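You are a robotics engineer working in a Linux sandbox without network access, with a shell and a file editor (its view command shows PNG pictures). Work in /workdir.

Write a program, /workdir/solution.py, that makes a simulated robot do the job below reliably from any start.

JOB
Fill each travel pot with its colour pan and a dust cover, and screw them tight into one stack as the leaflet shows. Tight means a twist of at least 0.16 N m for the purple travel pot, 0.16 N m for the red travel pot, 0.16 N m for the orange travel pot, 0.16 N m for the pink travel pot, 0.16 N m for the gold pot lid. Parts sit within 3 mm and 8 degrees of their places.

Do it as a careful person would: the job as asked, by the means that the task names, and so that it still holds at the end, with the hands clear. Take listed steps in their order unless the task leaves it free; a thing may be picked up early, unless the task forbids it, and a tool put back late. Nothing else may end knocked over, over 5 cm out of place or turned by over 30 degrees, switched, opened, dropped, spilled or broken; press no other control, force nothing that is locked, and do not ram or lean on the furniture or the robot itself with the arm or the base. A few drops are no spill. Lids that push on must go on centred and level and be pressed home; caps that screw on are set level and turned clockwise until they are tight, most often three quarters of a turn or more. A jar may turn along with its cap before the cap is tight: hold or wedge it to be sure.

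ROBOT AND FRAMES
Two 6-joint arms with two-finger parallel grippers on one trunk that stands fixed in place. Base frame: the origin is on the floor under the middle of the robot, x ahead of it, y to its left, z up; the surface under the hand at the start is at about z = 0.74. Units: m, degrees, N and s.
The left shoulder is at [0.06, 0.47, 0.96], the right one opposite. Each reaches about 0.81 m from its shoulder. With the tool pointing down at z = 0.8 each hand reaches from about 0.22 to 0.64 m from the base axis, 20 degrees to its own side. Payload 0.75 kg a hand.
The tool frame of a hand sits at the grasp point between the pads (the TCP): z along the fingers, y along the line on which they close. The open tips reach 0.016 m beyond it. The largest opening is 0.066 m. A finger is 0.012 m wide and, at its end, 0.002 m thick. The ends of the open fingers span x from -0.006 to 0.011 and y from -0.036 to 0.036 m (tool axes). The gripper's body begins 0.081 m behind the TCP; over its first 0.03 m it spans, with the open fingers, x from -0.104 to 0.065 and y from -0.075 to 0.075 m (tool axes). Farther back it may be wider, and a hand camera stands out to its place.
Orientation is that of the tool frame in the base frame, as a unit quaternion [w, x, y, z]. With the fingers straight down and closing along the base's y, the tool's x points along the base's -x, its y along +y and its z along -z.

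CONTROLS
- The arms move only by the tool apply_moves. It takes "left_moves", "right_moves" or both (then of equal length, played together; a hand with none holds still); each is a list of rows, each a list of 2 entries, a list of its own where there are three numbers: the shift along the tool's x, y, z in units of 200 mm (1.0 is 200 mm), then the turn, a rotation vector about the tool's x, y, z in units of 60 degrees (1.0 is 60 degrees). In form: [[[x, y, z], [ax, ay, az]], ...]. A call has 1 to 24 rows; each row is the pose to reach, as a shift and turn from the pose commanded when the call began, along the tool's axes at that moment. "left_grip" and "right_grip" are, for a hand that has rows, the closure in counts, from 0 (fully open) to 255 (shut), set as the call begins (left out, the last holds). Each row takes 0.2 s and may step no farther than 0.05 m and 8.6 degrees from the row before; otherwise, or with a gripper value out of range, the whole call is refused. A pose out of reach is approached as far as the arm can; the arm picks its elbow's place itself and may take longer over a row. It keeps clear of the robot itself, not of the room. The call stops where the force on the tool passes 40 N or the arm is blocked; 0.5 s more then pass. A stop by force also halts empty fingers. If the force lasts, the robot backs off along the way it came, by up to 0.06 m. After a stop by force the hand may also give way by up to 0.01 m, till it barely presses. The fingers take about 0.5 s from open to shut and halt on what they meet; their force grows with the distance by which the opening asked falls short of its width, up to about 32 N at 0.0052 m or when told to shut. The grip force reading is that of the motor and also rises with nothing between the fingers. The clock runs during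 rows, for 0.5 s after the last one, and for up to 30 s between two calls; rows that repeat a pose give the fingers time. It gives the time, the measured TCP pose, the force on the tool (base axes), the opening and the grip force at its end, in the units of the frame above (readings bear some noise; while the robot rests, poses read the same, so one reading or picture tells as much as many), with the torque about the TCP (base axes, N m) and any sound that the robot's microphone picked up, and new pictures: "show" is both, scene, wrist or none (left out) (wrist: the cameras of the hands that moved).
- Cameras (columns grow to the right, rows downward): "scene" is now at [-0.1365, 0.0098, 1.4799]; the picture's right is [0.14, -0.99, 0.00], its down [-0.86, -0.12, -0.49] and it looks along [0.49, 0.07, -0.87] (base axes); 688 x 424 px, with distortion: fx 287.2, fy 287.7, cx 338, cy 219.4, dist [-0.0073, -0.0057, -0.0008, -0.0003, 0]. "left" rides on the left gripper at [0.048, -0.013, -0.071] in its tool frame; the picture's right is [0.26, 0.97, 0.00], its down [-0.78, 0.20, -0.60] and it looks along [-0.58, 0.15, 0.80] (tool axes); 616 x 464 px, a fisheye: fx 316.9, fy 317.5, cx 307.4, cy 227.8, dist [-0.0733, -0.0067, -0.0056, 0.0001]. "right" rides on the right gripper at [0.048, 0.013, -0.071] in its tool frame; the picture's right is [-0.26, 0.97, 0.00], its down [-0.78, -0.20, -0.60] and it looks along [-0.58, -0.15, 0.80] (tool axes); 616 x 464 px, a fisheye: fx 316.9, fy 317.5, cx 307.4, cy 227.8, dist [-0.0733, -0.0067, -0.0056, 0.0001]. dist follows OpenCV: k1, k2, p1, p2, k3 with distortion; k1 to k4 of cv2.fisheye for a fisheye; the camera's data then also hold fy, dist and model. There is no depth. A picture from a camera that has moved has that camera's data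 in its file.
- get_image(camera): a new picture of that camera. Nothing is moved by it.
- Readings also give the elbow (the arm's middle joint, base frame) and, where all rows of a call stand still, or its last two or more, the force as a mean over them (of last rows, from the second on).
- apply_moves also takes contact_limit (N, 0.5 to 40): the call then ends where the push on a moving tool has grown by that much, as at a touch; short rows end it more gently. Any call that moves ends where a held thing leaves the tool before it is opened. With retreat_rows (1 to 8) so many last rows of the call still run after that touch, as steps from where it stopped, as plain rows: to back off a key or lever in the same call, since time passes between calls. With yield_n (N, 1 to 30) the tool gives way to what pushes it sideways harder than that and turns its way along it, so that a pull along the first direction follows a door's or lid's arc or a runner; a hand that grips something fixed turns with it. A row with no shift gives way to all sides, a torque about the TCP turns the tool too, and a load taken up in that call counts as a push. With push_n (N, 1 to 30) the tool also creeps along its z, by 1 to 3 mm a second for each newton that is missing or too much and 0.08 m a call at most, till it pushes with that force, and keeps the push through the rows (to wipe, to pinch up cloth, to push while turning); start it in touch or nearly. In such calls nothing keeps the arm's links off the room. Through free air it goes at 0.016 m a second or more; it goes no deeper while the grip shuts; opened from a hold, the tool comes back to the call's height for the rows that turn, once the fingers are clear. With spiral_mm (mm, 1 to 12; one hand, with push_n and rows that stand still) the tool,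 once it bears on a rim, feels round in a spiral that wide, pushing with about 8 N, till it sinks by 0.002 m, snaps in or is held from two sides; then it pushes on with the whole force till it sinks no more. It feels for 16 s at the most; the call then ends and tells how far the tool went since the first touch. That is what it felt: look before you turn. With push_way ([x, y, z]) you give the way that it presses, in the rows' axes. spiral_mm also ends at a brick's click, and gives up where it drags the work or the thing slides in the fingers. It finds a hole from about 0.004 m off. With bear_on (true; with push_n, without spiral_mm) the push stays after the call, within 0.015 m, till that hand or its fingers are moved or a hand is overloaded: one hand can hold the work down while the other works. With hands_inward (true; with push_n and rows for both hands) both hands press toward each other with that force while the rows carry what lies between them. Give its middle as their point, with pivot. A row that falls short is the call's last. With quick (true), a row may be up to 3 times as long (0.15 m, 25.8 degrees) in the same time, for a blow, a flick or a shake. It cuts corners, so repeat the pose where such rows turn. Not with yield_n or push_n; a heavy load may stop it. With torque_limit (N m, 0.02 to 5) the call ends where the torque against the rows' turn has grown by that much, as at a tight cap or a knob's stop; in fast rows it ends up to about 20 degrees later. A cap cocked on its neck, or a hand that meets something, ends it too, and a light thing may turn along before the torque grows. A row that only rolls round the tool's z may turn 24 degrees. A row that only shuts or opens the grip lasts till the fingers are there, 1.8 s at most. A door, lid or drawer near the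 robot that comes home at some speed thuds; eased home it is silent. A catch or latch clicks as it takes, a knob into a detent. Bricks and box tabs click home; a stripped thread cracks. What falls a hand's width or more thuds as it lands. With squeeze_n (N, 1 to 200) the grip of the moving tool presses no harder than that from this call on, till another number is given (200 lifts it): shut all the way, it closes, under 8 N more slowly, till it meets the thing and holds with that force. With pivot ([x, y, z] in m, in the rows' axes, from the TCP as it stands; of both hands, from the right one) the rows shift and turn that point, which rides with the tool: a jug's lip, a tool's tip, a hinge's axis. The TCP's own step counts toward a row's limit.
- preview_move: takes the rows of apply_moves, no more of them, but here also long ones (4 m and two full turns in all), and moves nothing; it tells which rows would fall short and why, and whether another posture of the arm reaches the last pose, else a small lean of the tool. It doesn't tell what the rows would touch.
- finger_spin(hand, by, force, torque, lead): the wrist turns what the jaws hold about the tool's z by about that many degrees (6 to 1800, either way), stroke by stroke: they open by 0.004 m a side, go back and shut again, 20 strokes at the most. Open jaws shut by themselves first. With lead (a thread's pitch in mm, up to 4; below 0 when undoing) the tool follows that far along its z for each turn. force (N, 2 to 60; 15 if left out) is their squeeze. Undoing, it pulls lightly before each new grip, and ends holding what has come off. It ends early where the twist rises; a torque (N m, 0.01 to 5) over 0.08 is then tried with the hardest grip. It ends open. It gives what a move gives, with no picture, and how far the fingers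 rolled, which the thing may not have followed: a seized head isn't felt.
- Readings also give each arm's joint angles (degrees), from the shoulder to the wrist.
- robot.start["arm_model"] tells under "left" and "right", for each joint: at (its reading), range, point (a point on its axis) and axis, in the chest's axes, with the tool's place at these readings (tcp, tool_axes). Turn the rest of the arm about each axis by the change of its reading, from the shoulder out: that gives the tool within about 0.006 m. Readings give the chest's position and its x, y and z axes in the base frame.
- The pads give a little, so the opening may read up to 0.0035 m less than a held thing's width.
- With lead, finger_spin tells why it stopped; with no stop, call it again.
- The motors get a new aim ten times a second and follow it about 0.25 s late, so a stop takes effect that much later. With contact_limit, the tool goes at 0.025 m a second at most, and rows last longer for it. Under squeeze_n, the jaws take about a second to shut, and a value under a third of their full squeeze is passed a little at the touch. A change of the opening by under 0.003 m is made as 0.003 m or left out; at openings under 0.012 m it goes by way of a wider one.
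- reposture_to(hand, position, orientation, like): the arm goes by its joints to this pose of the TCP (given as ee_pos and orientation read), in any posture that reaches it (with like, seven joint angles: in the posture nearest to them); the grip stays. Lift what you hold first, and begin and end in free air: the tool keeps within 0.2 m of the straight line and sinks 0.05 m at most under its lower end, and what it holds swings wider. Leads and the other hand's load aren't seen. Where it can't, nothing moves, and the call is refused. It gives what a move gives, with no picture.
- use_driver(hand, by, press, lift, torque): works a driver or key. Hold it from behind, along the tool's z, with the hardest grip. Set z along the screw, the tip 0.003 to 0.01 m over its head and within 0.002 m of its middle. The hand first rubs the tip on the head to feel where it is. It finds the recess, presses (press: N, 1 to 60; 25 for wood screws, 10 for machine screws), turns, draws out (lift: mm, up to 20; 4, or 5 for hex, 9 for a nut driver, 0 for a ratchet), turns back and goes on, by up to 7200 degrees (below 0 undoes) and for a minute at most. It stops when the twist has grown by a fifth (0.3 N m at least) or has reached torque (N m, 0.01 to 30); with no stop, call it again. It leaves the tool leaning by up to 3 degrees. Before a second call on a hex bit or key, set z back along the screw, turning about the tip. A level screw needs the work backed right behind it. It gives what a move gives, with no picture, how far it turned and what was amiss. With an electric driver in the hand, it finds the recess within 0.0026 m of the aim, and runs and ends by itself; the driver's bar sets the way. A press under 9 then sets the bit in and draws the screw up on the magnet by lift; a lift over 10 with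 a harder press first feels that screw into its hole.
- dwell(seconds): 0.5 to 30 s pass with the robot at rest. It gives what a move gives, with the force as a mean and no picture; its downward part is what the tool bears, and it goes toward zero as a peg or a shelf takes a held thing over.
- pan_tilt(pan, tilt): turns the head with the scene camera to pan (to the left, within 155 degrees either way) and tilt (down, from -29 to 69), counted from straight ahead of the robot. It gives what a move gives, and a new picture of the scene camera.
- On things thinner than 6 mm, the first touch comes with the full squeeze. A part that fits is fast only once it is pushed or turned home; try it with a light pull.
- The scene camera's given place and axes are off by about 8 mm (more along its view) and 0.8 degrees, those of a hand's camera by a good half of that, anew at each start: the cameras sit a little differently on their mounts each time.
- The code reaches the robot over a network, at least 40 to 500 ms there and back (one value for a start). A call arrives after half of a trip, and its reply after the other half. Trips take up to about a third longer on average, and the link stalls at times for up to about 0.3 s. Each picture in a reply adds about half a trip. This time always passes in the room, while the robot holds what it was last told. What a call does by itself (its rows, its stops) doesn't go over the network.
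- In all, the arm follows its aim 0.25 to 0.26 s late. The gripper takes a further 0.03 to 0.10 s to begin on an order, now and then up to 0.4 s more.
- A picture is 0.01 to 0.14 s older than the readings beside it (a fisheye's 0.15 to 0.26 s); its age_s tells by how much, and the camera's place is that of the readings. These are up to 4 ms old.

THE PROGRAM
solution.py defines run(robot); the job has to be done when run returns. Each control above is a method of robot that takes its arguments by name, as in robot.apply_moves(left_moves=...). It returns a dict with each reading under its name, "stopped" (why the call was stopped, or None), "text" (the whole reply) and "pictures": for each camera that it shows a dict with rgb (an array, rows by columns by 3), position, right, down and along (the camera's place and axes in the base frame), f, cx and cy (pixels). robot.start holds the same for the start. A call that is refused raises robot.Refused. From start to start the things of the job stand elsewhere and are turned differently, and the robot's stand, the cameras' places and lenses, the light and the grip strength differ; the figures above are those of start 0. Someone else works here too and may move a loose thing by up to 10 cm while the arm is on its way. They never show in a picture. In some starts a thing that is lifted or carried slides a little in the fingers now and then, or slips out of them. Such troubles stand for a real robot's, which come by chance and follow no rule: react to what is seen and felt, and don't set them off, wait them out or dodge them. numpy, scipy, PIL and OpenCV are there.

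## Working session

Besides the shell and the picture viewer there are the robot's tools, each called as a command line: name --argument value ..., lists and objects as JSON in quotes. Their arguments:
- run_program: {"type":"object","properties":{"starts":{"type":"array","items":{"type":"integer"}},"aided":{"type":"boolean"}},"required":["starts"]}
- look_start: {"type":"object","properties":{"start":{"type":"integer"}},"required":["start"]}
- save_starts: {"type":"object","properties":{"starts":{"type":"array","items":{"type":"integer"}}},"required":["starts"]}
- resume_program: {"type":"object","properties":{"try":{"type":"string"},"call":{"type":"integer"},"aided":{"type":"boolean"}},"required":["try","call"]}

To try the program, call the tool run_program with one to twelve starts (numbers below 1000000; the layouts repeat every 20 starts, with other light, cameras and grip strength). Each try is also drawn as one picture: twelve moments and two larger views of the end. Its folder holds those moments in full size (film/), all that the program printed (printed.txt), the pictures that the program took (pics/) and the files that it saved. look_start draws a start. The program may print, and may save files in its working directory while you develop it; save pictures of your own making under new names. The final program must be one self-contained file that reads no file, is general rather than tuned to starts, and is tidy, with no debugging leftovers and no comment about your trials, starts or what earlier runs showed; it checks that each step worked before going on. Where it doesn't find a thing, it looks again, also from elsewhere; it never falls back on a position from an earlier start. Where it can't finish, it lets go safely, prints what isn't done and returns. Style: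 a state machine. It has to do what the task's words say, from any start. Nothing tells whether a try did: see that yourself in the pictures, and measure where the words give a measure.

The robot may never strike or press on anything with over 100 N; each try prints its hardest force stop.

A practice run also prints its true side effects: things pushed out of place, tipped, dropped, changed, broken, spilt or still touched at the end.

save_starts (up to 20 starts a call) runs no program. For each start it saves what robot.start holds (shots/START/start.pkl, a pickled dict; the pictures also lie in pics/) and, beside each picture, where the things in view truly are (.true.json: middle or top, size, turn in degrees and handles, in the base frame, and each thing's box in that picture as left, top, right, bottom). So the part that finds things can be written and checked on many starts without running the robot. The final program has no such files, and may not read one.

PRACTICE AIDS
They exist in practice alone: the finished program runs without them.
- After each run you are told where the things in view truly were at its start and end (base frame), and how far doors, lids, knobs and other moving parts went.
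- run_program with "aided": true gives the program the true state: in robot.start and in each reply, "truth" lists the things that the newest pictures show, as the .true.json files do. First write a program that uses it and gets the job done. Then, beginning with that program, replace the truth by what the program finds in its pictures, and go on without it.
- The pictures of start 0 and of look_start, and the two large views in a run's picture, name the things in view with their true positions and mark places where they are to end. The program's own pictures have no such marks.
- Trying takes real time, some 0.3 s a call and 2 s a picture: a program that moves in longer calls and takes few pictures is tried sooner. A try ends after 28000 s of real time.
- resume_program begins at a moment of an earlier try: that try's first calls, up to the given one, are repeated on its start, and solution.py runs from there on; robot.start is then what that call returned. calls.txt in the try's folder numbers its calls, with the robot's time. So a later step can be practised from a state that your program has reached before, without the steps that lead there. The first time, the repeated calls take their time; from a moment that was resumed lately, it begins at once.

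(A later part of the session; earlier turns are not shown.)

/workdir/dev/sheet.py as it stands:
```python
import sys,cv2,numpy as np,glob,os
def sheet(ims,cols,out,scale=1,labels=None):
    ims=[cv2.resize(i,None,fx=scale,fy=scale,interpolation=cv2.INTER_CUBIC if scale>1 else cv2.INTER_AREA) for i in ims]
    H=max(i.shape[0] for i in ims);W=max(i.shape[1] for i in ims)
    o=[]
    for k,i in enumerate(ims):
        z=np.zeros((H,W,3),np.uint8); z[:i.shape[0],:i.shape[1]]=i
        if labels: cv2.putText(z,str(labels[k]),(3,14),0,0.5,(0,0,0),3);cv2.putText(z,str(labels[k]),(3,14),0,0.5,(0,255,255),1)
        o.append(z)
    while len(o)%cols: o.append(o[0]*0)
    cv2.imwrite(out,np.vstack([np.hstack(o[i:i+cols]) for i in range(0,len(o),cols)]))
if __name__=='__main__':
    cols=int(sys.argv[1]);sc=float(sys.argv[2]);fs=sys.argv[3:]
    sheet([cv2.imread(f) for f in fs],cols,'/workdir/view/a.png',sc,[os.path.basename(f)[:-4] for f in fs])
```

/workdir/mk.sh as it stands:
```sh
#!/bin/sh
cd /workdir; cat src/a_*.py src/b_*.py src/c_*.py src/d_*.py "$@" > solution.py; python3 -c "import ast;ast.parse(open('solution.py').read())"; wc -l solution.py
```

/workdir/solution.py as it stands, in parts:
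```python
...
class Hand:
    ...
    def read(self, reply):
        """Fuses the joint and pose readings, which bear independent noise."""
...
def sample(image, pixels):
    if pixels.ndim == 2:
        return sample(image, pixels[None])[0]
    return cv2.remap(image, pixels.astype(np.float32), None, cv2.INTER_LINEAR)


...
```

```bash
cd /workdir; grep -h "BARE" runs/046*/trace.txt | awk '{print $5}' | sort | uniq -c; grep -h "BARE" runs/046*/trace.txt | awk '{print $3}' | sort -n | head -12 | tr '\n' ' '; echo; python3 dev/sum.py 046 'TROUBLE|NOTE [a-z]|TRY_THREAD|!' | cut -c1-250; cat dev/x6.py; python3 dev/sum.py 046 'WIND_BACK' | grep -v == | awk '{print $(NF-3),$(NF-2),$(NF-1),$NF}' | sort -k4 -n | sed -n '1,8p;$p'
```

```text
     86 0.000
0.39 0.78 0.83 0.84 0.85 0.87 0.88 0.88 0.90 0.90 0.90 0.90 
== runs/046_start450/trace.txt
PICK0 left black pot TROUBLE the black pot is not where it was
== runs/046_start451/trace.txt
TRY_THREAD3 top0.86(2.2,1.0,0.3)
FILL5 !stopped in row 9 (right hand): the held thing left the tool; the commanded pose is now the measured one TROUBLE stopped in row 9 (right hand): the held thing left the tool; the commanded pose is now the measured one
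REVIEW5 top1.00(-0.2,-0.3,0.3) NOTE find_filling failed NOTE find_stray failed
== runs/046_start452/trace.txt
== runs/046_start453/trace.txt
== runs/046_start454/trace.txt
PICK1 right purple pan TROUBLE the purple pan is not where it was
REVIEW1 top0.93(-0.4,-0.9,0.4) NOTE find_filling failed NOTE find_stray failed
== runs/046_start455/trace.txt
== runs/046_start456/trace.txt
PICK0 right purple pot TROUBLE the purple pot is not where it was
REVIEW0 NOTE find_top failed top1.00(-1.4,-0.5,0.7)
== runs/046_start457/trace.txt
== runs/046_start458/trace.txt
== runs/046_start459/trace.txt
PICK0 right purple pot TROUBLE the purple pot is not where it was
REVIEW0 NOTE find_top failed top1.00(-0.5,-0.1,0.9)
TRY_THREAD9 top0.89(0.5,1.7,0.0)
== runs/046_start460/trace.txt
== runs/046_start461/trace.txt
import sys,cv2,glob,json,numpy as np
rows=[]
for r in sorted(glob.glob(f'runs/{sys.argv[1]}*')):
    fs=sorted(glob.glob(r+'/pics/*_[lr]*.png'),key=lambda f:int(f.split('/')[-1].split('_')[0]))
    J=[json.load(open(f[:-4]+'.json')) for f in fs]
    P=np.array([j['position'] for j in J]); end=P[-1]
    T=[]
    for f,p in zip(fs,P):
        if np.hypot(*(p-end)[:2])<0.06 and f[-8:]==fs[-1][-8:]:
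            im=cv2.imread(f); 
            mid=im[230:300,300:345].reshape(-1,3)
            x=300 if 'right' in f else 315
            T.append(cv2.resize(im[0:150,x-75:x+75],(62,62),interpolation=cv2.INTER_AREA))
    T=T[-29:]; T=[np.zeros_like(T[0])]*(29-len(T))+T
    row=np.hstack(T); cv2.putText(row,r[-3:],(2,14),0,0.5,(0,255,255),1); rows.append(row)
cv2.imwrite('view/b.png',np.vstack(rows))
0.5 0.1 0.4 0.3
0.5 0.8 0.3 0.4
0.6 0.7 0.5 0.5
0.7 0.7 1.0 0.6
1.0 2.1 2.8 1.8
0.3 0.3 0.7 2.3
0.8 1.3 2.0 2.3
2.3 1.8 2.9 2.9
1.7 2.5 3.0 6.7
```

```bash
cd /workdir; python3 dev/sum.py 046 'WIND_BACK' | awk '/==/{r=$2} !/==/{ if ($NF<3.0) print r,$0}' | cut -c1-250;  python3 dev/sum.py 046 'WIND_BACK' | grep -A1 -E " (1\.8|2\.3|0\.[0-9])$" | cut -c1-250; python3 dev/x6.py 046
```

```text
runs/046_start450/trace.txt WIND_BACK12 | 0.5 0.5 0.3 0.5 0.7 0.7 0.3 0.4 0.4 0.4 0.5 0.2 0.2 0.6 0.5 0.1 0.4 0.3
runs/046_start453/trace.txt WIND_BACK3 | 0.3 0.7 0.6 0.8 0.7 0.6 0.8 1.0 0.8 0.8 0.9 0.7 0.7 0.8 0.5 0.8 0.3 0.4
runs/046_start453/trace.txt WIND_BACK6 | 0.5 0.6 0.3 0.2 0.5 0.3 0.3 0.7 0.5 0.5 0.3 0.4 0.3 0.5 0.5 1.0 2.1 2.8 1.8
runs/046_start454/trace.txt WIND_BACK9 | 0.9 0.8 0.3 0.7 0.9 0.9 1.0 0.8 0.2 0.9 0.9 0.7 0.5 0.5 0.9 0.8 1.3 2.0 2.3
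runs/046_start457/trace.txt WIND_BACK3 | 0.9 0.6 0.8 0.7 0.7 0.6 0.8 0.6 0.5 0.5 0.5 0.6 0.6 0.5 0.6 0.7 0.5 0.5
runs/046_start459/trace.txt WIND_BACK9 | 0.6 0.8 0.8 0.3 0.4 0.2 0.4 0.4 0.4 0.7 0.5 0.5 0.5 0.6 0.7 0.7 1.0 0.6
runs/046_start460/trace.txt WIND_BACK3 | 0.6 0.6 0.5 0.4 0.5 0.4 0.3 0.4 0.7 0.7 0.6 0.4 0.7 0.3 0.3 0.3 0.7 2.3
runs/046_start461/trace.txt WIND_BACK12 | 0.7 0.8 0.8 0.6 0.5 0.6 0.8 0.4 0.8 0.7 0.6 0.8 0.7 2.1 2.5 2.6 3.2 2.3 1.8 2.9 2.9
WIND_BACK12 | 0.5 0.5 0.3 0.5 0.7 0.7 0.3 0.4 0.4 0.4 0.5 0.2 0.2 0.6 0.5 0.1 0.4 0.3
WIND_BACK12 | 1.4 1.8 2.0 2.3 3.1 4.0
--
WIND_BACK3 | 0.3 0.7 0.6 0.8 0.7 0.6 0.8 1.0 0.8 0.8 0.9 0.7 0.7 0.8 0.5 0.8 0.3 0.4
WIND_BACK3 | 0.4 0.9 1.9 1.9 2.0 2.7 2.8 3.1 3.4
WIND_BACK6 | 0.5 0.6 0.3 0.2 0.5 0.3 0.3 0.7 0.5 0.5 0.3 0.4 0.3 0.5 0.5 1.0 2.1 2.8 1.8
WIND_BACK6 | 2.9 3.8
--
WIND_BACK9 | 0.9 0.8 0.3 0.7 0.9 0.9 1.0 0.8 0.2 0.9 0.9 0.7 0.5 0.5 0.9 0.8 1.3 2.0 2.3
WIND_BACK9 | 2.5 2.1 5.0
--
WIND_BACK3 | 0.9 0.6 0.8 0.7 0.7 0.6 0.8 0.6 0.5 0.5 0.5 0.6 0.6 0.5 0.6 0.7 0.5 0.5
WIND_BACK3 | 1.9 1.8 2.5 4.8
--
WIND_BACK9 | 0.6 0.8 0.8 0.3 0.4 0.2 0.4 0.4 0.4 0.7 0.5 0.5 0.5 0.6 0.7 0.7 1.0 0.6
WIND_BACK9 | 0.3 1.9 2.1 2.5 5.7
--
WIND_BACK3 | 0.6 0.6 0.5 0.4 0.5 0.4 0.3 0.4 0.7 0.7 0.6 0.4 0.7 0.3 0.3 0.3 0.7 2.3
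WIND_BACK3 | 2.2 4.4
```

View /workdir/view/b.png

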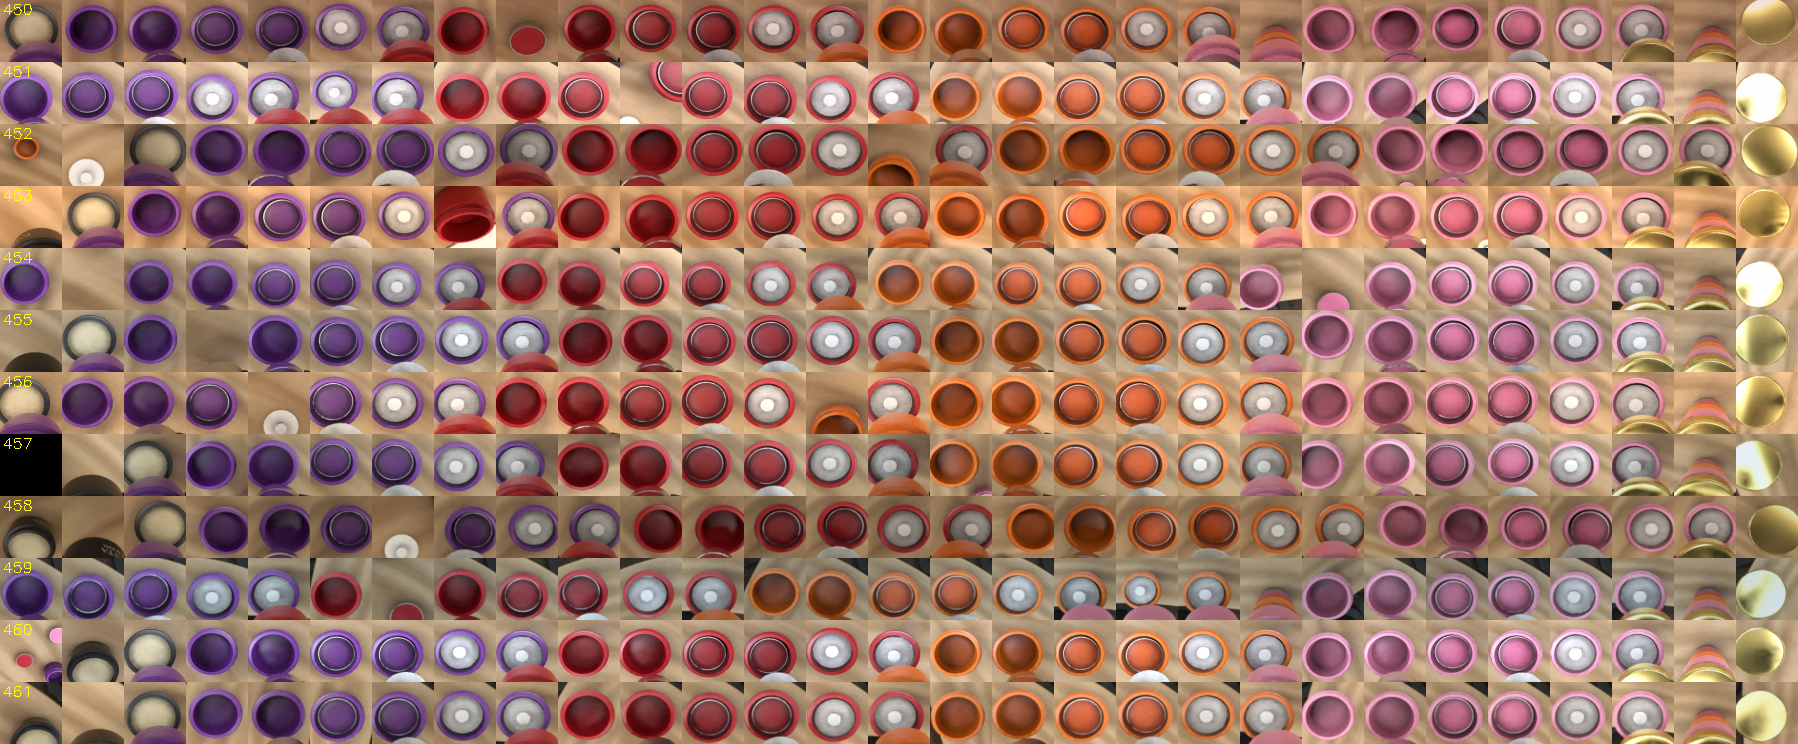

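```bash
cd /workdir; ./mk.sh; md5sum solution.py solution_v8.py; python3 -m pyflakes solution.py 2>&1 | head; awk 'length>135' solution.py | wc -l; grep -n "#" solution.py; grep -n "print\|open(\|truth\|import" solution.py; python3 - <<'E'
import ast,re,random
s=open('/workdir/solution.py').read(); t=ast.parse(s)
names=[n.name for n in ast.walk(t) if isinstance(n,(ast.FunctionDef,ast.ClassDef))]
for n in t.body:
    if isinstance(n,ast.Assign): names+=[x.id for x in ast.walk(n.targets[0]) if isinstance(x,ast.Name)]
print('unused:',[n for n in names if len(re.findall(r'\b'+n+r'\b',s))<2])
L=list(range(20)); random.shuffle(L); L+=random.sample(range(20),4)
N=[20*random.randrange(5000,49000)+l for l in L]; print(N[:12]); print(N[12:])
E
```

```text
1479 solution.py
70ca88b7ee38b5c834472508309a18f8  solution.py
70ca88b7ee38b5c834472508309a18f8  solution_v8.py
python3.13: No module named pyflakes
0
13:# Tilts of a grip from above; one beyond SLANT is the last resort at the end of the reach.
16:# Balls (x, y, z, radius) that cover a finger, counted from its inner face, and the rest of the hand.
319:# Colours in a light in which the table's wood has its usual one; those of the pots are of their inner walls.
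326:# One finger in the tool frame as x, y beyond its inner face, z.
889:# Aims for a landing on the neck, outward and sideways; the soft arm drifts outward where it bears on something.
891:# Stances of the left hand; the right one takes their mirror images.
937:    # Moves
1126:    # Looks
1230:    # States
3:import cv2
4:import numpy as np
5:from scipy import ndimage
932:                print("Trouble after %d of %d steps: %s" % (self.done, len(STEPS), trouble))
935:        print("Not done: " + ", ".join(STEPS[self.done:]) if self.done < len(STEPS) else "The stack is filled and tight.")
unused: []
[103818, 308243, 455934, 315510, 473273, 926116, 686002, 916555, 440226, 834897, 649191, 915667]
[766444, 209272, 692960, 455828, 283025, 739779, 696029, 726981, 673042, 663280, 926404, 944039]
```

run_program --starts '[103818,308243,455934,315510,473273,926116,686002,916555,440226,834897,649191,915667]'

```text
start 103818: the program ran to its end; ended at 812 s after 432 calls; force stops 0; side effects: none; picture: runs/047_start103818/film.png
truly, at the start (base frame, m): black balm pot middle [0.482, 0.021, 0.756], turned -161.0 degrees; purple colour pan middle [0.372, 0.058, 0.745], turned -132.0 degrees; dust cover middle [0.61, 0.207, 0.745], turned 33.0 degrees; red colour pan middle [0.599, 0.091, 0.745], turned 43.0 degrees; dust cover middle [0.555, -0.042, 0.745], turned -33.0 degrees; orange colour pan middle [0.295, 0.131, 0.745], turned -102.0 degrees; dust cover middle [0.368, -0.076, 0.745], turned -172.0 degrees; pink colour pan middle [0.332, 0.228, 0.745], turned -149.0 degrees; dust cover middle [0.456, 0.114, 0.745], turned 150.0 degrees; purple travel pot middle [0.426, 0.286, 0.756], turned 67.0 degrees; red travel pot middle [0.594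, 0.38, 0.756], turned 54.0 degrees; orange travel pot middle [0.424, 0.195, 0.756], turned 41.0 degrees; pink travel pot middle [0.534, 0.2, 0.756], turned -69.0 degrees; gold pot lid middle [0.309, 0.303, 0.746], turned -23.0 degrees; micellar water bottle middle [0.328, -0.17, 0.791], turned -90.0 degrees; white bottle cap middle [0.398, -0.17, 0.749], turned -90.0 degrees
truly, at the end (base frame, m): black balm pot middle [0.354, 0.093, 0.756], turned 139.0 degrees; purple travel pot middle [0.354, 0.093, 0.781], turned -41.0 degrees; red travel pot middle [0.354, 0.093, 0.806], turned -78.0 degrees; orange travel pot middle [0.354, 0.093, 0.831], turned -44.0 degrees; pink travel pot middle [0.354, 0.093, 0.857], turned -133.0 degrees; gold pot lid middle [0.354, 0.093, 0.872], turned -76.0 degrees; micellar water bottle middle [0.328, -0.17, 0.791], turned -90.0 degrees; bamboo caddy middle [0.428, -0.325, 0.756], turned -90.0 degrees; white bottle cap middle [0.398, -0.17, 0.749], turned -90.0 degrees; cotton pad jar middle [0.478, -0.165, 0.773], turned -90.0 degrees
The stack is filled and tight.

start 308243: the program ran to its end; ended at 948 s after 479 calls; force stops 0; side effects: none; picture: runs/047_start308243/film.png
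truly, at the start (base frame, m): black balm pot middle [0.492, -0.104, 0.756], turned -143.0 degrees; purple colour pan middle [0.606, -0.156, 0.745], turned 73.0 degrees; dust cover middle [0.58, -0.335, 0.745], turned -105.0 degrees; red colour pan middle [0.506, -0.354, 0.745], turned -25.0 degrees; dust cover middle [0.392, -0.396, 0.745], turned 26.0 degrees; orange colour pan middle [0.505, -0.204, 0.745], turned -151.0 degrees; dust cover middle [0.404, 0.02, 0.745], turned 11.0 degrees; pink colour pan middle [0.317, -0.165, 0.745], turned -23.0 degrees; dust cover middle [0.482, -0.286, 0.745], turned 149.0 degrees; purple travel pot middle [0.397, -0.133, 0.756], turned 12.0 degrees; red travel pot middle [0.588, -0.021, 0.756], turned 122.0 degrees; orange travel pot middle [0.376, 0.09, 0.756], turned -80.0 degrees; pink travel pot middle [0.336, -0.019, 0.756], turned -1.0 degrees; gold pot lid middle [0.553, 0.062, 0.746], turned 9.0 degrees; micellar water bottle middle [0.378, -0.47, 0.791], turned -90.0 degrees; cotton pad jar middle [0.528, -0.465, 0.773], turned -90.0 degrees
truly, at the end (base frame, m): black balm pot middle [0.448, -0.074, 0.756], turned 75.0 degrees; purple travel pot middle [0.448, -0.074, 0.781], turned -165.0 degrees; red travel pot middle [0.448, -0.074, 0.806], turned -38.0 degrees; orange travel pot middle [0.448, -0.074, 0.831], turned 139.0 degrees; pink travel pot middle [0.448, -0.074, 0.857], turned -75.0 degrees; gold pot lid middle [0.448, -0.074, 0.872], turned -76.0 degrees; micellar water bottle middle [0.378, -0.47, 0.791], turned -90.0 degrees; white bottle cap middle [0.448, -0.47, 0.749], turned -90.0 degrees; cotton pad jar middle [0.528, -0.465, 0.773], turned -90.0 degrees; pink lip cream middle [0.513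, 0.505, 0.773], turned -98.0 degrees; toss basket middle [0.558, 0.385, 0.768], turned -90.0 degrees; purple lip cream middle [0.513, 0.57, 0.773], turned -88.0 degrees; brown lip cream middle [0.588, 0.505, 0.789], turned -83.0 degrees; bamboo caddy middle [0.478, -0.625, 0.756], turned -90.0 degrees; orange lip cream middle [0.588, 0.57, 0.789], turned -93.0 degrees
Trouble after 11 of 13 steps: the cover is not in its place
The stack is filled and tight.

start 455934: the program ran to its end; ended at 976 s after 467 calls; force stops 0; side effects: none; picture: runs/047_start455934/film.png
truly, at the start (base frame, m): black balm pot middle [0.508, -0.052, 0.756], turned -179.0 degrees; purple colour pan middle [0.446, -0.124, 0.745], turned 118.0 degrees; dust cover middle [0.348, -0.264, 0.745], turned -99.0 degrees; red colour pan middle [0.592, -0.276, 0.745], turned -48.0 degrees; dust cover middle [0.617, -0.11, 0.745], turned -67.0 degrees; orange colour pan middle [0.474, -0.261, 0.745], turned -175.0 degrees; dust cover middle [0.486, 0.023, 0.745], turned 169.0 degrees; pink colour pan middle [0.413, -0.063, 0.745], turned -80.0 degrees; dust cover middle [0.391, 0.027, 0.745], turned -55.0 degrees; purple travel pot middle [0.543, -0.167, 0.756], turned 76.0 degrees; red travel pot middle [0.61, 0.086, 0.756], turned -77.0 degrees; orange travel pot middle [0.513, 0.133, 0.756], turned -46.0 degrees; pink travel pot middle [0.375, 0.111, 0.756], turned -66.0 degrees; gold pot lid middle [0.6, 0.01, 0.746], turned 6.0 degrees; micellar water bottle middle [0.378, -0.42, 0.791], turned -90.0 degrees; white bottle cap middle [0.448, -0.42, 0.749], turned -90.0 degrees
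truly, at the end (base frame, m): black balm pot middle [0.352, -0.157, 0.756], turned 136.0 degrees; purple travel pot middle [0.352, -0.157, 0.781], turned 12.0 degrees; red travel pot middle [0.352, -0.157, 0.806], turned -174.0 degrees; orange travel pot middle [0.352, -0.157, 0.831], turned -134.0 degrees; pink travel pot middle [0.352, -0.157, 0.857], turned -137.0 degrees; gold pot lid middle [0.352, -0.157, 0.872], turned -70.0 degrees; micellar water bottle middle [0.378, -0.42, 0.791], turned -90.0 degrees; white bottle cap middle [0.448, -0.42, 0.749], turned -90.0 degrees; cotton pad jar middle [0.528, -0.415, 0.773], turned -90.0 degrees; pink lip cream middle [0.513, 0.555, 0.773], turned -98.0 degrees; toss basket middle [0.558, 0.435, 0.768], turned -90.0 degrees; bamboo caddy middle [0.478, -0.575, 0.756], turned -90.0 degrees; purple lip cream middle [0.513, 0.62, 0.773], turned -88.0 degrees; brown lip cream middle [0.588, 0.555, 0.789], turned -83.0 degrees
The stack is filled and tight.

start 315510: the program ran to its end; ended at 1062 s after 499 calls; force stops 0; side effects: none; picture: runs/047_start315510/film.png
truly, at the start (base frame, m): black balm pot middle [0.459, 0.011, 0.756], turned -76.0 degrees; purple colour pan middle [0.555, 0.026, 0.745], turned 1.0 degrees; dust cover middle [0.515, -0.316, 0.745], turned 55.0 degrees; red colour pan middle [0.543, -0.055, 0.745], turned -125.0 degrees; dust cover middle [0.317, -0.257, 0.745], turned -105.0 degrees; orange colour pan middle [0.545, -0.136, 0.745], turned -149.0 degrees; dust cover middle [0.307, -0.054, 0.745], turned -28.0 degrees; pink colour pan middle [0.501, -0.197, 0.745], turned -77.0 degrees; dust cover middle [0.408, -0.067, 0.745], turned -131.0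 degrees; purple travel pot middle [0.339, 0.121, 0.756], turned 132.0 degrees; red travel pot middle [0.472, 0.184, 0.756], turned 100.0 degrees; orange travel pot middle [0.401, -0.178, 0.756], turned 65.0 degrees; pink travel pot middle [0.629, 0.167, 0.756], turned 179.0 degrees; gold pot lid middle [0.308, -0.161, 0.746], turned -50.0 degrees; micellar water bottle middle [0.328, -0.42, 0.791], turned -90.0 degrees; white bottle cap middle [0.398, -0.42, 0.749], turned -90.0 degrees
truly, at the end (base frame, m): black balm pot middle [0.416, -0.056, 0.756], turned 49.0 degrees; dust cover middle [0.415, -0.057, 0.867], turned 20.0 degrees; pink colour pan middle [0.416, -0.057, 0.856], turned 162.0 degrees; purple travel pot middle [0.416, -0.056, 0.781], turned -121.0 degrees; red travel pot middle [0.416, -0.056, 0.806], turned -137.0 degrees; orange travel pot middle [0.416, -0.056, 0.831], turned -79.0 degrees; pink travel pot middle [0.416, -0.056, 0.857], turned -14.0 degrees; gold pot lid middle [0.416, -0.056, 0.872], turned 169.0 degrees; micellar water bottle middle [0.328, -0.42, 0.791], turned -90.0 degrees; white bottle cap middle [0.398, -0.42, 0.749], turned -90.0 degrees; cotton pad jar middle [0.478, -0.415, 0.773], turned -90.0 degrees; toss basket middle [0.508, 0.435, 0.768], turned -90.0 degrees; pink lip cream middle [0.463, 0.555, 0.773], turned -98.0 degrees; bamboo caddy middle [0.428, -0.575, 0.756], turned -90.0 degrees; purple lip cream middle [0.463, 0.62, 0.773], turned -88.0 degrees; brown lip cream middle [0.538, 0.555, 0.789], turned -83.0 degrees
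Trouble after 1 of 13 steps: the purple pan is not where it was
The stack is filled and tight.

start 473273: the program ran to its end; ended at 1038 s after 502 calls; force stops 0; side effects: none; picture: runs/047_start473273/film.png
truly, at the start (base frame, m): black balm pot middle [0.55, -0.209, 0.756], turned -29.0 degrees; purple colour pan middle [0.289, -0.193, 0.745], turned -6.0 degrees; dust cover middle [0.302, -0.258, 0.745], turned -85.0 degrees; red colour pan middle [0.294, -0.096, 0.745], turned -43.0 degrees; dust cover middle [0.384, -0.21, 0.745], turned 122.0 degrees; orange colour pan middle [0.569, -0.308, 0.745], turned -165.0 degrees; dust cover middle [0.394, 0.055, 0.745], turned 50.0 degrees; pink colour pan middle [0.595, 0.095, 0.745], turned -143.0 degrees; dust cover middle [0.452, -0.167, 0.745], turned -48.0 degrees; purple travel pot middle [0.325, 0.137, 0.756], turned 159.0 degrees; red travel pot middle [0.481, 0.087, 0.756], turned 7.0 degrees; orange travel pot middle [0.589, 0.0, 0.756], turned -92.0 degrees; pink travel pot middle [0.407, -0.021, 0.756], turned 54.0 degrees; gold pot lid middle [0.59, -0.1, 0.746], turned 154.0 degrees; micellar water bottle middle [0.328, -0.47, 0.791], turned -90.0 degrees; cotton pad jar middle [0.478, -0.465, 0.773], turned -90.0 degrees
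truly, at the end (base frame, m): black balm pot middle [0.382, -0.053, 0.756], turned 48.0 degrees; dust cover middle [0.383, -0.053, 0.867], turned -73.0 degrees; pink colour pan middle [0.381, -0.053, 0.856], turned 33.0 degrees; purple travel pot middle [0.382, -0.053, 0.781], turned -150.0 degrees; red travel pot middle [0.382, -0.053, 0.806], turned 61.0 degrees; orange travel pot middle [0.382, -0.053, 0.831], turned 126.0 degrees; pink travel pot middle [0.382, -0.053, 0.857], turned -161.0 degrees; gold pot lid middle [0.382, -0.053, 0.872], turned 21.0 degrees; micellar water bottle middle [0.328, -0.47, 0.791], turned -90.0 degrees; white bottle cap middle [0.398, -0.47, 0.749], turned -90.0 degrees; cotton pad jar middle [0.478, -0.465, 0.773], turned -90.0 degrees; pink lip cream middle [0.463, 0.505, 0.773], turned -98.0 degrees; toss basket middle [0.508, 0.385, 0.768], turned -90.0 degrees; purple lip cream middle [0.463, 0.57, 0.773], turned -88.0 degrees; brown lip cream middle [0.538, 0.505, 0.789], turned -83.0 degrees; orange lip cream middle [0.538, 0.57, 0.789], turned -93.0 degrees
Trouble after 0 of 13 steps: the pink pot is not where it was
The stack is filled and tight.

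start 926116: the program ran to its end; ended at 1022 s after 513 calls; force stops 0; side effects: none; picture: runs/047_start926116/film.png
truly, at the start (base frame, m): black balm pot middle [0.412, 0.241, 0.756], turned -31.0 degrees; purple colour pan middle [0.599, -0.151, 0.745], turned 73.0 degrees; dust cover middle [0.5, 0.109, 0.745], turned -142.0 degrees; red colour pan middle [0.391, 0.153, 0.745], turned 100.0 degrees; dust cover middle [0.333, -0.057, 0.745], turned 48.0 degrees; orange colour pan middle [0.575, 0.053, 0.745], turned 50.0 degrees; dust cover middle [0.495, -0.145, 0.745], turned 94.0 degrees; pink colour pan middle [0.495, -0.073, 0.745], turned 73.0 degrees; dust cover middle [0.355, -0.154, 0.745], turned -135.0 degrees; purple travel pot middle [0.563, 0.184, 0.756], turned -2.0 degrees; red travel pot middle [0.33, 0.242, 0.756], turned 113.0 degrees; orange travel pot middle [0.573, -0.03, 0.756], turned -110.0 degrees; pink travel pot middle [0.393, 0.078, 0.756], turned -174.0 degrees; gold pot lid middle [0.406, -0.04, 0.746], turned 168.0 degrees; micellar water bottle middle [0.328, -0.32, 0.791], turned -90.0 degrees; toss basket middle [0.508, 0.535, 0.768], turned -90.0 degrees
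truly, at the end (base frame, m): black balm pot middle [0.33, -0.171, 0.756], turned -59.0 degrees; dust cover middle [0.33, -0.172, 0.867], turned -180.0 degrees; purple travel pot middle [0.33, -0.171, 0.781], turned -178.0 degrees; red travel pot middle [0.33, -0.171, 0.806], turned -23.0 degrees; orange travel pot middle [0.33, -0.171, 0.831], turned -82.0 degrees; pink travel pot middle [0.33, -0.171, 0.857], turned 107.0 degrees; gold pot lid middle [0.33, -0.171, 0.872], turned 129.0 degrees; micellar water bottle middle [0.328, -0.32, 0.791], turned -90.0 degrees; white bottle cap middle [0.398, -0.32, 0.749], turned -90.0 degrees; bamboo caddy middle [0.428, -0.475, 0.756], turned -90.0 degrees; cotton pad jar middle [0.478, -0.315, 0.773], turned -90.0 degrees; toss basket middle [0.508, 0.535, 0.768], turned -90.0 degrees; pink lip cream middle [0.463, 0.655, 0.773], turned -98.0 degrees; bamboo jar lid middle [0.568, -0.31, 0.747], turned -90.0 degrees; face brush middle [0.623, -0.41, 0.787], turned -90.0 degrees
The stack is filled and tight.

start 686002: the program ran to its end; ended at 1081 s after 518 calls; force stops 0; side effects: none; picture: runs/047_start686002/film.png
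truly, at the start (base frame, m): black balm pot middle [0.527, -0.206, 0.756], turned 162.0 degrees; purple colour pan middle [0.48, 0.055, 0.745], turned 74.0 degrees; dust cover middle [0.416, 0.056, 0.745], turned 34.0 degrees; red colour pan middle [0.304, 0.079, 0.745], turned 124.0 degrees; dust cover middle [0.571, -0.033, 0.745], turned -93.0 degrees; orange colour pan middle [0.363, -0.187, 0.745], turned 141.0 degrees; dust cover middle [0.364, -0.264, 0.745], turned -1.0 degrees; pink colour pan middle [0.48, -0.081, 0.745], turned 73.0 degrees; dust cover middle [0.486, -0.012, 0.745], turned 145.0 degrees; purple travel pot middle [0.346, -0.089, 0.756], turned -2.0 degrees; red travel pot middle [0.471, 0.219, 0.756], turned -118.0 degrees; orange travel pot middle [0.569, 0.17, 0.756], turned -58.0 degrees; pink travel pot middle [0.371, 0.207, 0.756], turned 70.0 degrees; gold pot lid middle [0.462, 0.132, 0.746], turned -130.0 degrees; micellar water bottle middle [0.328, -0.32, 0.791], turned -90.0 degrees; cotton pad jar middle [0.478, -0.315, 0.773], turned -90.0 degrees
truly, at the end (base frame, m): black balm pot middle [0.336, 0.215, 0.756], turned -164.0 degrees; purple travel pot middle [0.336, 0.215, 0.781], turned -68.0 degrees; red travel pot middle [0.336, 0.215, 0.806], turned 157.0 degrees; orange travel pot middle [0.336, 0.215, 0.831], turned -136.0 degrees; pink travel pot middle [0.336, 0.215, 0.857], turned 6.0 degrees; gold pot lid middle [0.336, 0.215, 0.872], turned -169.0 degrees; micellar water bottle middle [0.328, -0.32, 0.791], turned -90.0 degrees; white bottle cap middle [0.398, -0.32, 0.749], turned -90.0 degrees; bamboo caddy middle [0.428, -0.475, 0.756], turned -90.0 degrees; cotton pad jar middle [0.478, -0.315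, 0.773], turned -90.0 degrees; toss basket middle [0.508, 0.535, 0.768], turned -90.0 degrees; pink lip cream middle [0.463, 0.655, 0.773], turned -98.0 degrees; bamboo jar lid middle [0.568, -0.31, 0.747], turned -90.0 degrees; face brush middle [0.623, -0.41, 0.787], turned -90.0 degrees
The stack is filled and tight.

start 916555: the program ran to its end; ended at 1071 s after 491 calls; force stops 0; side effects: none; picture: runs/047_start916555/film.png
truly, at the start (base frame, m): black balm pot middle [0.503, -0.09, 0.756], turned 146.0 degrees; purple colour pan middle [0.587, -0.074, 0.745], turned -172.0 degrees; dust cover middle [0.457, -0.188, 0.745], turned 161.0 degrees; red colour pan middle [0.409, -0.047, 0.745], turned -2.0 degrees; dust cover middle [0.546, -0.21, 0.745], turned 127.0 degrees; orange colour pan middle [0.408, -0.311, 0.745], turned -87.0 degrees; dust cover middle [0.405, 0.084, 0.745], turned -2.0 degrees; pink colour pan middle [0.314, -0.296, 0.745], turned -168.0 degrees; dust cover middle [0.312, -0.194, 0.745], turned 133.0 degrees; purple travel pot middle [0.34, 0.064, 0.756], turned -102.0 degrees; red travel pot middle [0.298, 0.146, 0.756], turned -131.0 degrees; orange travel pot middle [0.481, 0.139, 0.756], turned -95.0 degrees; pink travel pot middle [0.485, 0.031, 0.756], turned 61.0 degrees; gold pot lid middle [0.29, -0.029, 0.746], turned 16.0 degrees; micellar water bottle middle [0.328, -0.42, 0.791], turned -90.0 degrees; cotton pad jar middle [0.478, -0.415, 0.773], turned -90.0 degrees
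truly, at the end (base frame, m): black balm pot middle [0.326, -0.188, 0.756], turned 114.0 degrees; dust cover middle [0.326, -0.189, 0.867], turned -30.0 degrees; purple travel pot middle [0.326, -0.188, 0.781], turned 158.0 degrees; red travel pot middle [0.326, -0.188, 0.806], turned 144.0 degrees; orange travel pot middle [0.326, -0.188, 0.831], turned -171.0 degrees; pink travel pot middle [0.326, -0.188, 0.857], turned 0.0 degrees; gold pot lid middle [0.326, -0.188, 0.872], turned -39.0 degrees; micellar water bottle middle [0.328, -0.42, 0.791], turned -90.0 degrees; white bottle cap middle [0.398, -0.42, 0.749], turned -90.0 degrees; cotton pad jar middle [0.478, -0.415, 0.773], turned -90.0 degrees; toss basket middle [0.508, 0.435, 0.768], turned -90.0 degrees; pink lip cream middle [0.463, 0.555, 0.773], turned -98.0 degrees; bamboo caddy middle [0.428, -0.575, 0.756], turned -90.0 degrees; purple lip cream middle [0.463, 0.62, 0.773], turned -88.0 degrees; brown lip cream middle [0.538, 0.555, 0.789], turned -83.0 degrees; bamboo jar lid middle [0.568, -0.41, 0.747], turned -90.0 degrees
The stack is filled and tight.

start 440226: the program ran to its end; ended at 1023 s after 500 calls; force stops 0; side effects: none; picture: runs/047_start440226/film.png
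truly, at the start (base frame, m): black balm pot middle [0.349, 0.034, 0.756], turned 28.0 degrees; purple colour pan middle [0.422, -0.055, 0.745], turned 53.0 degrees; dust cover middle [0.412, -0.146, 0.745], turned -176.0 degrees; red colour pan middle [0.356, -0.055, 0.745], turned 4.0 degrees; dust cover middle [0.277, 0.115, 0.745], turned -16.0 degrees; orange colour pan middle [0.592, 0.071, 0.745], turned -89.0 degrees; dust cover middle [0.473, 0.087, 0.745], turned -162.0 degrees; pink colour pan middle [0.482, -0.168, 0.745], turned -116.0 degrees; dust cover middle [0.325, -0.136, 0.745], turned 107.0 degrees; purple travel pot middle [0.399, 0.143, 0.756], turned 86.0 degrees; red travel pot middle [0.497, 0.169, 0.756], turned -33.0 degrees; orange travel pot middle [0.31, 0.196, 0.756], turned -34.0 degrees; pink travel pot middle [0.298, 0.29, 0.756], turned -95.0 degrees; gold pot lid middle [0.517, -0.013, 0.746], turned -142.0 degrees; micellar water bottle middle [0.328, -0.32, 0.791], turned -90.0 degrees; white bottle cap middle [0.398, -0.32, 0.749], turned -90.0 degrees
truly, at the end (base frame, m): black balm pot middle [0.361, 0.059, 0.756], turned 62.0 degrees; purple travel pot middle [0.361, 0.059, 0.781], turned 85.0 degrees; red travel pot middle [0.361, 0.059, 0.806], turned 4.0 degrees; orange travel pot middle [0.361, 0.059, 0.831], turned 16.0 degrees; pink travel pot middle [0.361, 0.059, 0.857], turned 62.0 degrees; gold pot lid middle [0.361, 0.059, 0.872], turned -169.0 degrees; micellar water bottle middle [0.328, -0.32, 0.791], turned -90.0 degrees; white bottle cap middle [0.398, -0.32, 0.749], turned -90.0 degrees; bamboo caddy middle [0.428, -0.475, 0.756], turned -90.0 degrees; cotton pad jar middle [0.478, -0.315, 0.773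], turned -90.0 degrees; toss basket middle [0.508, 0.535, 0.768], turned -90.0 degrees; pink lip cream middle [0.463, 0.655, 0.773], turned -98.0 degrees; bamboo jar lid middle [0.568, -0.31, 0.747], turned -90.0 degrees; face brush middle [0.623, -0.41, 0.787], turned -90.0 degrees
Trouble after 0 of 13 steps: the black pot is not where it was
The stack is filled and tight.

start 834897: the program ran to its end; ended at 1085 s after 567 calls; force stops 0; side effects: none; picture: runs/047_start834897/film.png
truly, at the start (base frame, m): black balm pot middle [0.559, -0.176, 0.756], turned 106.0 degrees; purple colour pan middle [0.514, -0.345, 0.745], turned -56.0 degrees; dust cover middle [0.437, 0.053, 0.745], turned 162.0 degrees; red colour pan middle [0.333, -0.224, 0.745], turned -83.0 degrees; dust cover middle [0.399, -0.346, 0.745], turned -116.0 degrees; orange colour pan middle [0.342, -0.122, 0.745], turned -60.0 degrees; dust cover middle [0.551, -0.273, 0.745], turned 27.0 degrees; pink colour pan middle [0.482, -0.156, 0.745], turned -51.0 degrees; dust cover middle [0.429, -0.23, 0.745], turned -124.0 degrees; purple travel pot middle [0.514, -0.026, 0.756], turned -158.0 degrees; red travel pot middle [0.356, 0.098, 0.756], turned 115.0 degrees; orange travel pot middle [0.457, 0.137, 0.756], turned 34.0 degrees; pink travel pot middle [0.412, -0.106, 0.756], turned 5.0 degrees; gold pot lid middle [0.581, 0.066, 0.746], turned 166.0 degrees; micellar water bottle middle [0.378, -0.47, 0.791], turned -90.0 degrees; white bottle cap middle [0.448, -0.47, 0.749], turned -90.0 degrees
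truly, at the end (base frame, m): black balm pot middle [0.361, -0.029, 0.756], turned 133.0 degrees; purple travel pot middle [0.361, -0.029, 0.781], turned -174.0 degrees; red travel pot middle [0.361, -0.029, 0.806], turned 96.0 degrees; orange travel pot middle [0.361, -0.029, 0.831], turned 80.0 degrees; pink travel pot middle [0.361, -0.029, 0.857], turned 134.0 degrees; gold pot lid middle [0.361, -0.029, 0.872], turned 44.0 degrees; micellar water bottle middle [0.378, -0.47, 0.791], turned -90.0 degrees; white bottle cap middle [0.448, -0.47, 0.749], turned -90.0 degrees; cotton pad jar middle [0.528, -0.465, 0.773], turned -90.0 degrees; pink lip cream middle [0.513, 0.505, 0.773], turned -98.0 degrees; toss basket middle [0.558, 0.385, 0.768], turned -90.0 degrees; purple lip cream middle [0.513, 0.57, 0.773], turned -88.0 degrees; brown lip cream middle [0.588, 0.505, 0.789], turned -83.0 degrees; bamboo caddy middle [0.478, -0.625, 0.756], turned -90.0 degrees; orange lip cream middle [0.588, 0.57, 0.789], turned -93.0 degrees
Trouble after 8 of 13 steps: the cover is not in its place
The stack is filled and tight.

start 649191: the program ran to its end; ended at 982 s after 509 calls; force stops 0; side effects: none; picture: runs/047_start649191/film.png
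truly, at the start (base frame, m): black balm pot middle [0.611, -0.08, 0.756], turned 53.0 degrees; purple colour pan middle [0.447, -0.147, 0.745], turned -80.0 degrees; dust cover middle [0.595, 0.043, 0.745], turned 125.0 degrees; red colour pan middle [0.489, 0.054, 0.745], turned -95.0 degrees; dust cover middle [0.454, -0.214, 0.745], turned -136.0 degrees; orange colour pan middle [0.334, -0.081, 0.745], turned 141.0 degrees; dust cover middle [0.589, -0.186, 0.745], turned 27.0 degrees; pink colour pan middle [0.352, -0.273, 0.745], turned 73.0 degrees; dust cover middle [0.559, -0.267, 0.745], turned -178.0 degrees; purple travel pot middle [0.478, -0.301, 0.756], turned -169.0 degrees; red travel pot middle [0.393, 0.031, 0.756], turned -12.0 degrees; orange travel pot middle [0.477, -0.029, 0.756], turned -83.0 degrees; pink travel pot middle [0.373, 0.14, 0.756], turned -65.0 degrees; gold pot lid middle [0.472, 0.128, 0.746], turned 81.0 degrees; micellar water bottle middle [0.378, -0.42, 0.791], turned -90.0 degrees; white bottle cap middle [0.448, -0.42, 0.749], turned -90.0 degrees
truly, at the end (base frame, m): black balm pot middle [0.336, -0.186, 0.756], turned 14.0 degrees; purple travel pot middle [0.336, -0.186, 0.781], turned 155.0 degrees; red travel pot middle [0.336, -0.186, 0.806], turned -86.0 degrees; orange travel pot middle [0.336, -0.186, 0.831], turned -134.0 degrees; pink travel pot middle [0.336, -0.186, 0.857], turned -129.0 degrees; gold pot lid middle [0.336, -0.186, 0.872], turned 17.0 degrees; micellar water bottle middle [0.378, -0.42, 0.791], turned -90.0 degrees; white bottle cap middle [0.448, -0.42, 0.749], turned -90.0 degrees; cotton pad jar middle [0.528, -0.415, 0.773], turned -90.0 degrees; pink lip cream middle [0.513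, 0.555, 0.773], turned -98.0 degrees; toss basket middle [0.558, 0.435, 0.768], turned -90.0 degrees; bamboo caddy middle [0.478, -0.575, 0.756], turned -90.0 degrees; brown lip cream middle [0.588, 0.555, 0.789], turned -83.0 degrees
The stack is filled and tight.

start 915667: the program ran to its end; ended at 1000 s after 502 calls; force stops 0; side effects: none; picture: runs/047_start915667/film.png
truly, at the start (base frame, m): black balm pot middle [0.56, -0.201, 0.756], turned 18.0 degrees; purple colour pan middle [0.32, -0.055, 0.745], turned 93.0 degrees; dust cover middle [0.43, -0.078, 0.745], turned 81.0 degrees; red colour pan middle [0.304, -0.137, 0.745], turned 69.0 degrees; dust cover middle [0.372, 0.045, 0.745], turned 9.0 degrees; orange colour pan middle [0.401, -0.196, 0.745], turned 131.0 degrees; dust cover middle [0.312, -0.297, 0.745], turned -166.0 degrees; pink colour pan middle [0.567, -0.076, 0.745], turned 133.0 degrees; dust cover middle [0.468, -0.174, 0.745], turned -36.0 degrees; purple travel pot middle [0.416, 0.123, 0.756], turned -9.0 degrees; red travel pot middle [0.539, 0.134, 0.756], turned 8.0 degrees; orange travel pot middle [0.581, 0.06, 0.756], turned -103.0 degrees; pink travel pot middle [0.294, 0.087, 0.756], turned 130.0 degrees; gold pot lid middle [0.45, 0.022, 0.746], turned -82.0 degrees; cotton pad jar middle [0.478, -0.415, 0.773], turned -90.0 degrees; micellar water bottle middle [0.328, -0.42, 0.791], turned -90.0 degrees
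truly, at the end (base frame, m): black balm pot middle [0.413, -0.081, 0.756], turned 159.0 degrees; purple travel pot middle [0.413, -0.081, 0.781], turned 50.0 degrees; red travel pot middle [0.413, -0.081, 0.806], turned 66.0 degrees; orange travel pot middle [0.413, -0.081, 0.831], turned 63.0 degrees; pink travel pot middle [0.413, -0.081, 0.857], turned -42.0 degrees; gold pot lid middle [0.413, -0.081, 0.872], turned 125.0 degrees; micellar water bottle middle [0.328, -0.42, 0.791], turned -90.0 degrees; white bottle cap middle [0.398, -0.42, 0.749], turned -90.0 degrees; cotton pad jar middle [0.478, -0.415, 0.773], turned -90.0 degrees; pink lip cream middle [0.463, 0.555, 0.773], turned -98.0 degrees; toss basket middle [0.508, 0.435, 0.768], turned -90.0 degrees; bamboo caddy middle [0.428, -0.575, 0.756], turned -90.0 degrees; brown lip cream middle [0.538, 0.555, 0.789], turned -83.0 degrees; bamboo jar lid middle [0.568, -0.41, 0.747], turned -90.0 degrees
Trouble after 7 of 13 steps: the orange pan is not where it was
The stack is filled and tight.
```

```bash
cd /workdir; python3 dev/x6.py 047; cat dev/pp.py; for r in 047_start308243 047_start834897; do ls runs/$r/pics/*.png | sed 's/.*\///' | sort -n | tr '\n' ' '; echo; done; sed -n '1,3p;400,403p' runs/047_start308243/calls.txt | cut -c1-250
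```

```text
import sys,cv2,glob
sys.path.insert(0,'dev')
from sheet import sheet
fs=[f for k in sys.argv[3:] for f in sorted(glob.glob(f'runs/{sys.argv[1]}/pics/{int(k):03d}_*.png'))]
sc=float(sys.argv[2])
sheet([cv2.resize(cv2.imread(f),(int(616*sc),int(464*sc)),interpolation=cv2.INTER_AREA) for f in fs],int(1850/(616*sc)),'view/a.png',1,[f.split('/')[-1] for f in fs])
000_left.png 000_right.png 000_scene.png 003_left.png 005_left.png 006_left.png 007_left.png 010_left.png 013_right.png 015_right.png 016_right.png 018_right.png 021_right.png 022_right.png 028_right.png 029_right.png 035_right.png 045_right.png 098_right.png 101_right.png 105_right.png 112_right.png 114_right.png 118_right.png 129_right.png 130_right.png 135_right.png 136_right.png 140_right.png 147_right.png 155_right.png 156_right.png 168_right.png 169_right.png 214_right.png 217_right.png 223_right.png 230_right.png 231_right.png 236_right.png 247_right.png 249_left.png 256_left.png 257_left.png 265_right.png 272_right.png 316_right.png 323_right.png 325_right.png 333_right.png 341_right.png 342_right.png 348_right.png 354_right.png 355_right.png 364_right.png 404_right.png 405_right.png 411_right.png 421_right.png 422_right.png 430_right.png 438_right.png 442_right.png 444_left.png 445_left.png 446_left.png 447_left.png 450_left.png 452_right.png 453_right.png 454_right.png 455_right.png 457_right.png 459_left.png 466_left.png 467_left.png 473_right.png 482_right.png 493_right.png 529_right.png 
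000_left.png 000_right.png 000_scene.png 003_left.png 005_left.png 006_left.png 007_left.png 010_left.png 013_right.png 015_right.png 016_right.png 017_right.png 020_right.png 022_right.png 031_right.png 033_right.png 038_right.png 047_right.png 049_right.png 054_right.png 063_right.png 080_right.png 123_right.png 125_right.png 133_right.png 141_right.png 142_right.png 149_right.png 156_right.png 157_right.png 163_right.png 164_right.png 169_right.png 178_right.png 226_right.png 242_right.png 245_right.png 252_right.png 263_right.png 264_right.png 272_right.png 280_right.png 283_left.png 288_left.png 289_left.png 295_right.png 302_right.png 303_right.png 308_right.png 316_right.png 327_right.png 374_right.png 376_right.png 382_right.png 389_right.png 390_right.png 397_right.png 404_right.png 409_right.png 411_left.png 412_left.png 413_left.png 414_left.png 416_left.png 418_right.png 419_right.png 421_right.png 422_right.png 424_right.png 426_right.png 434_right.png 487_right.png 489_right.png 494_right.png 500_right.png 502_left.png 509_left.png 510_left.png 518_right.png 525_right.png 535_right.png 538_left.png 545_left.png 546_left.png 552_right.png 561_right.png 573_right.png 620_right.png 
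1 2.3 s reposture_to
2 3.9 s reposture_to
3 6.9 s apply_moves
400 783.2 s apply_moves
401 786.4 s apply_moves
402 790.9 s apply_moves
403 793.8 s apply_moves
```

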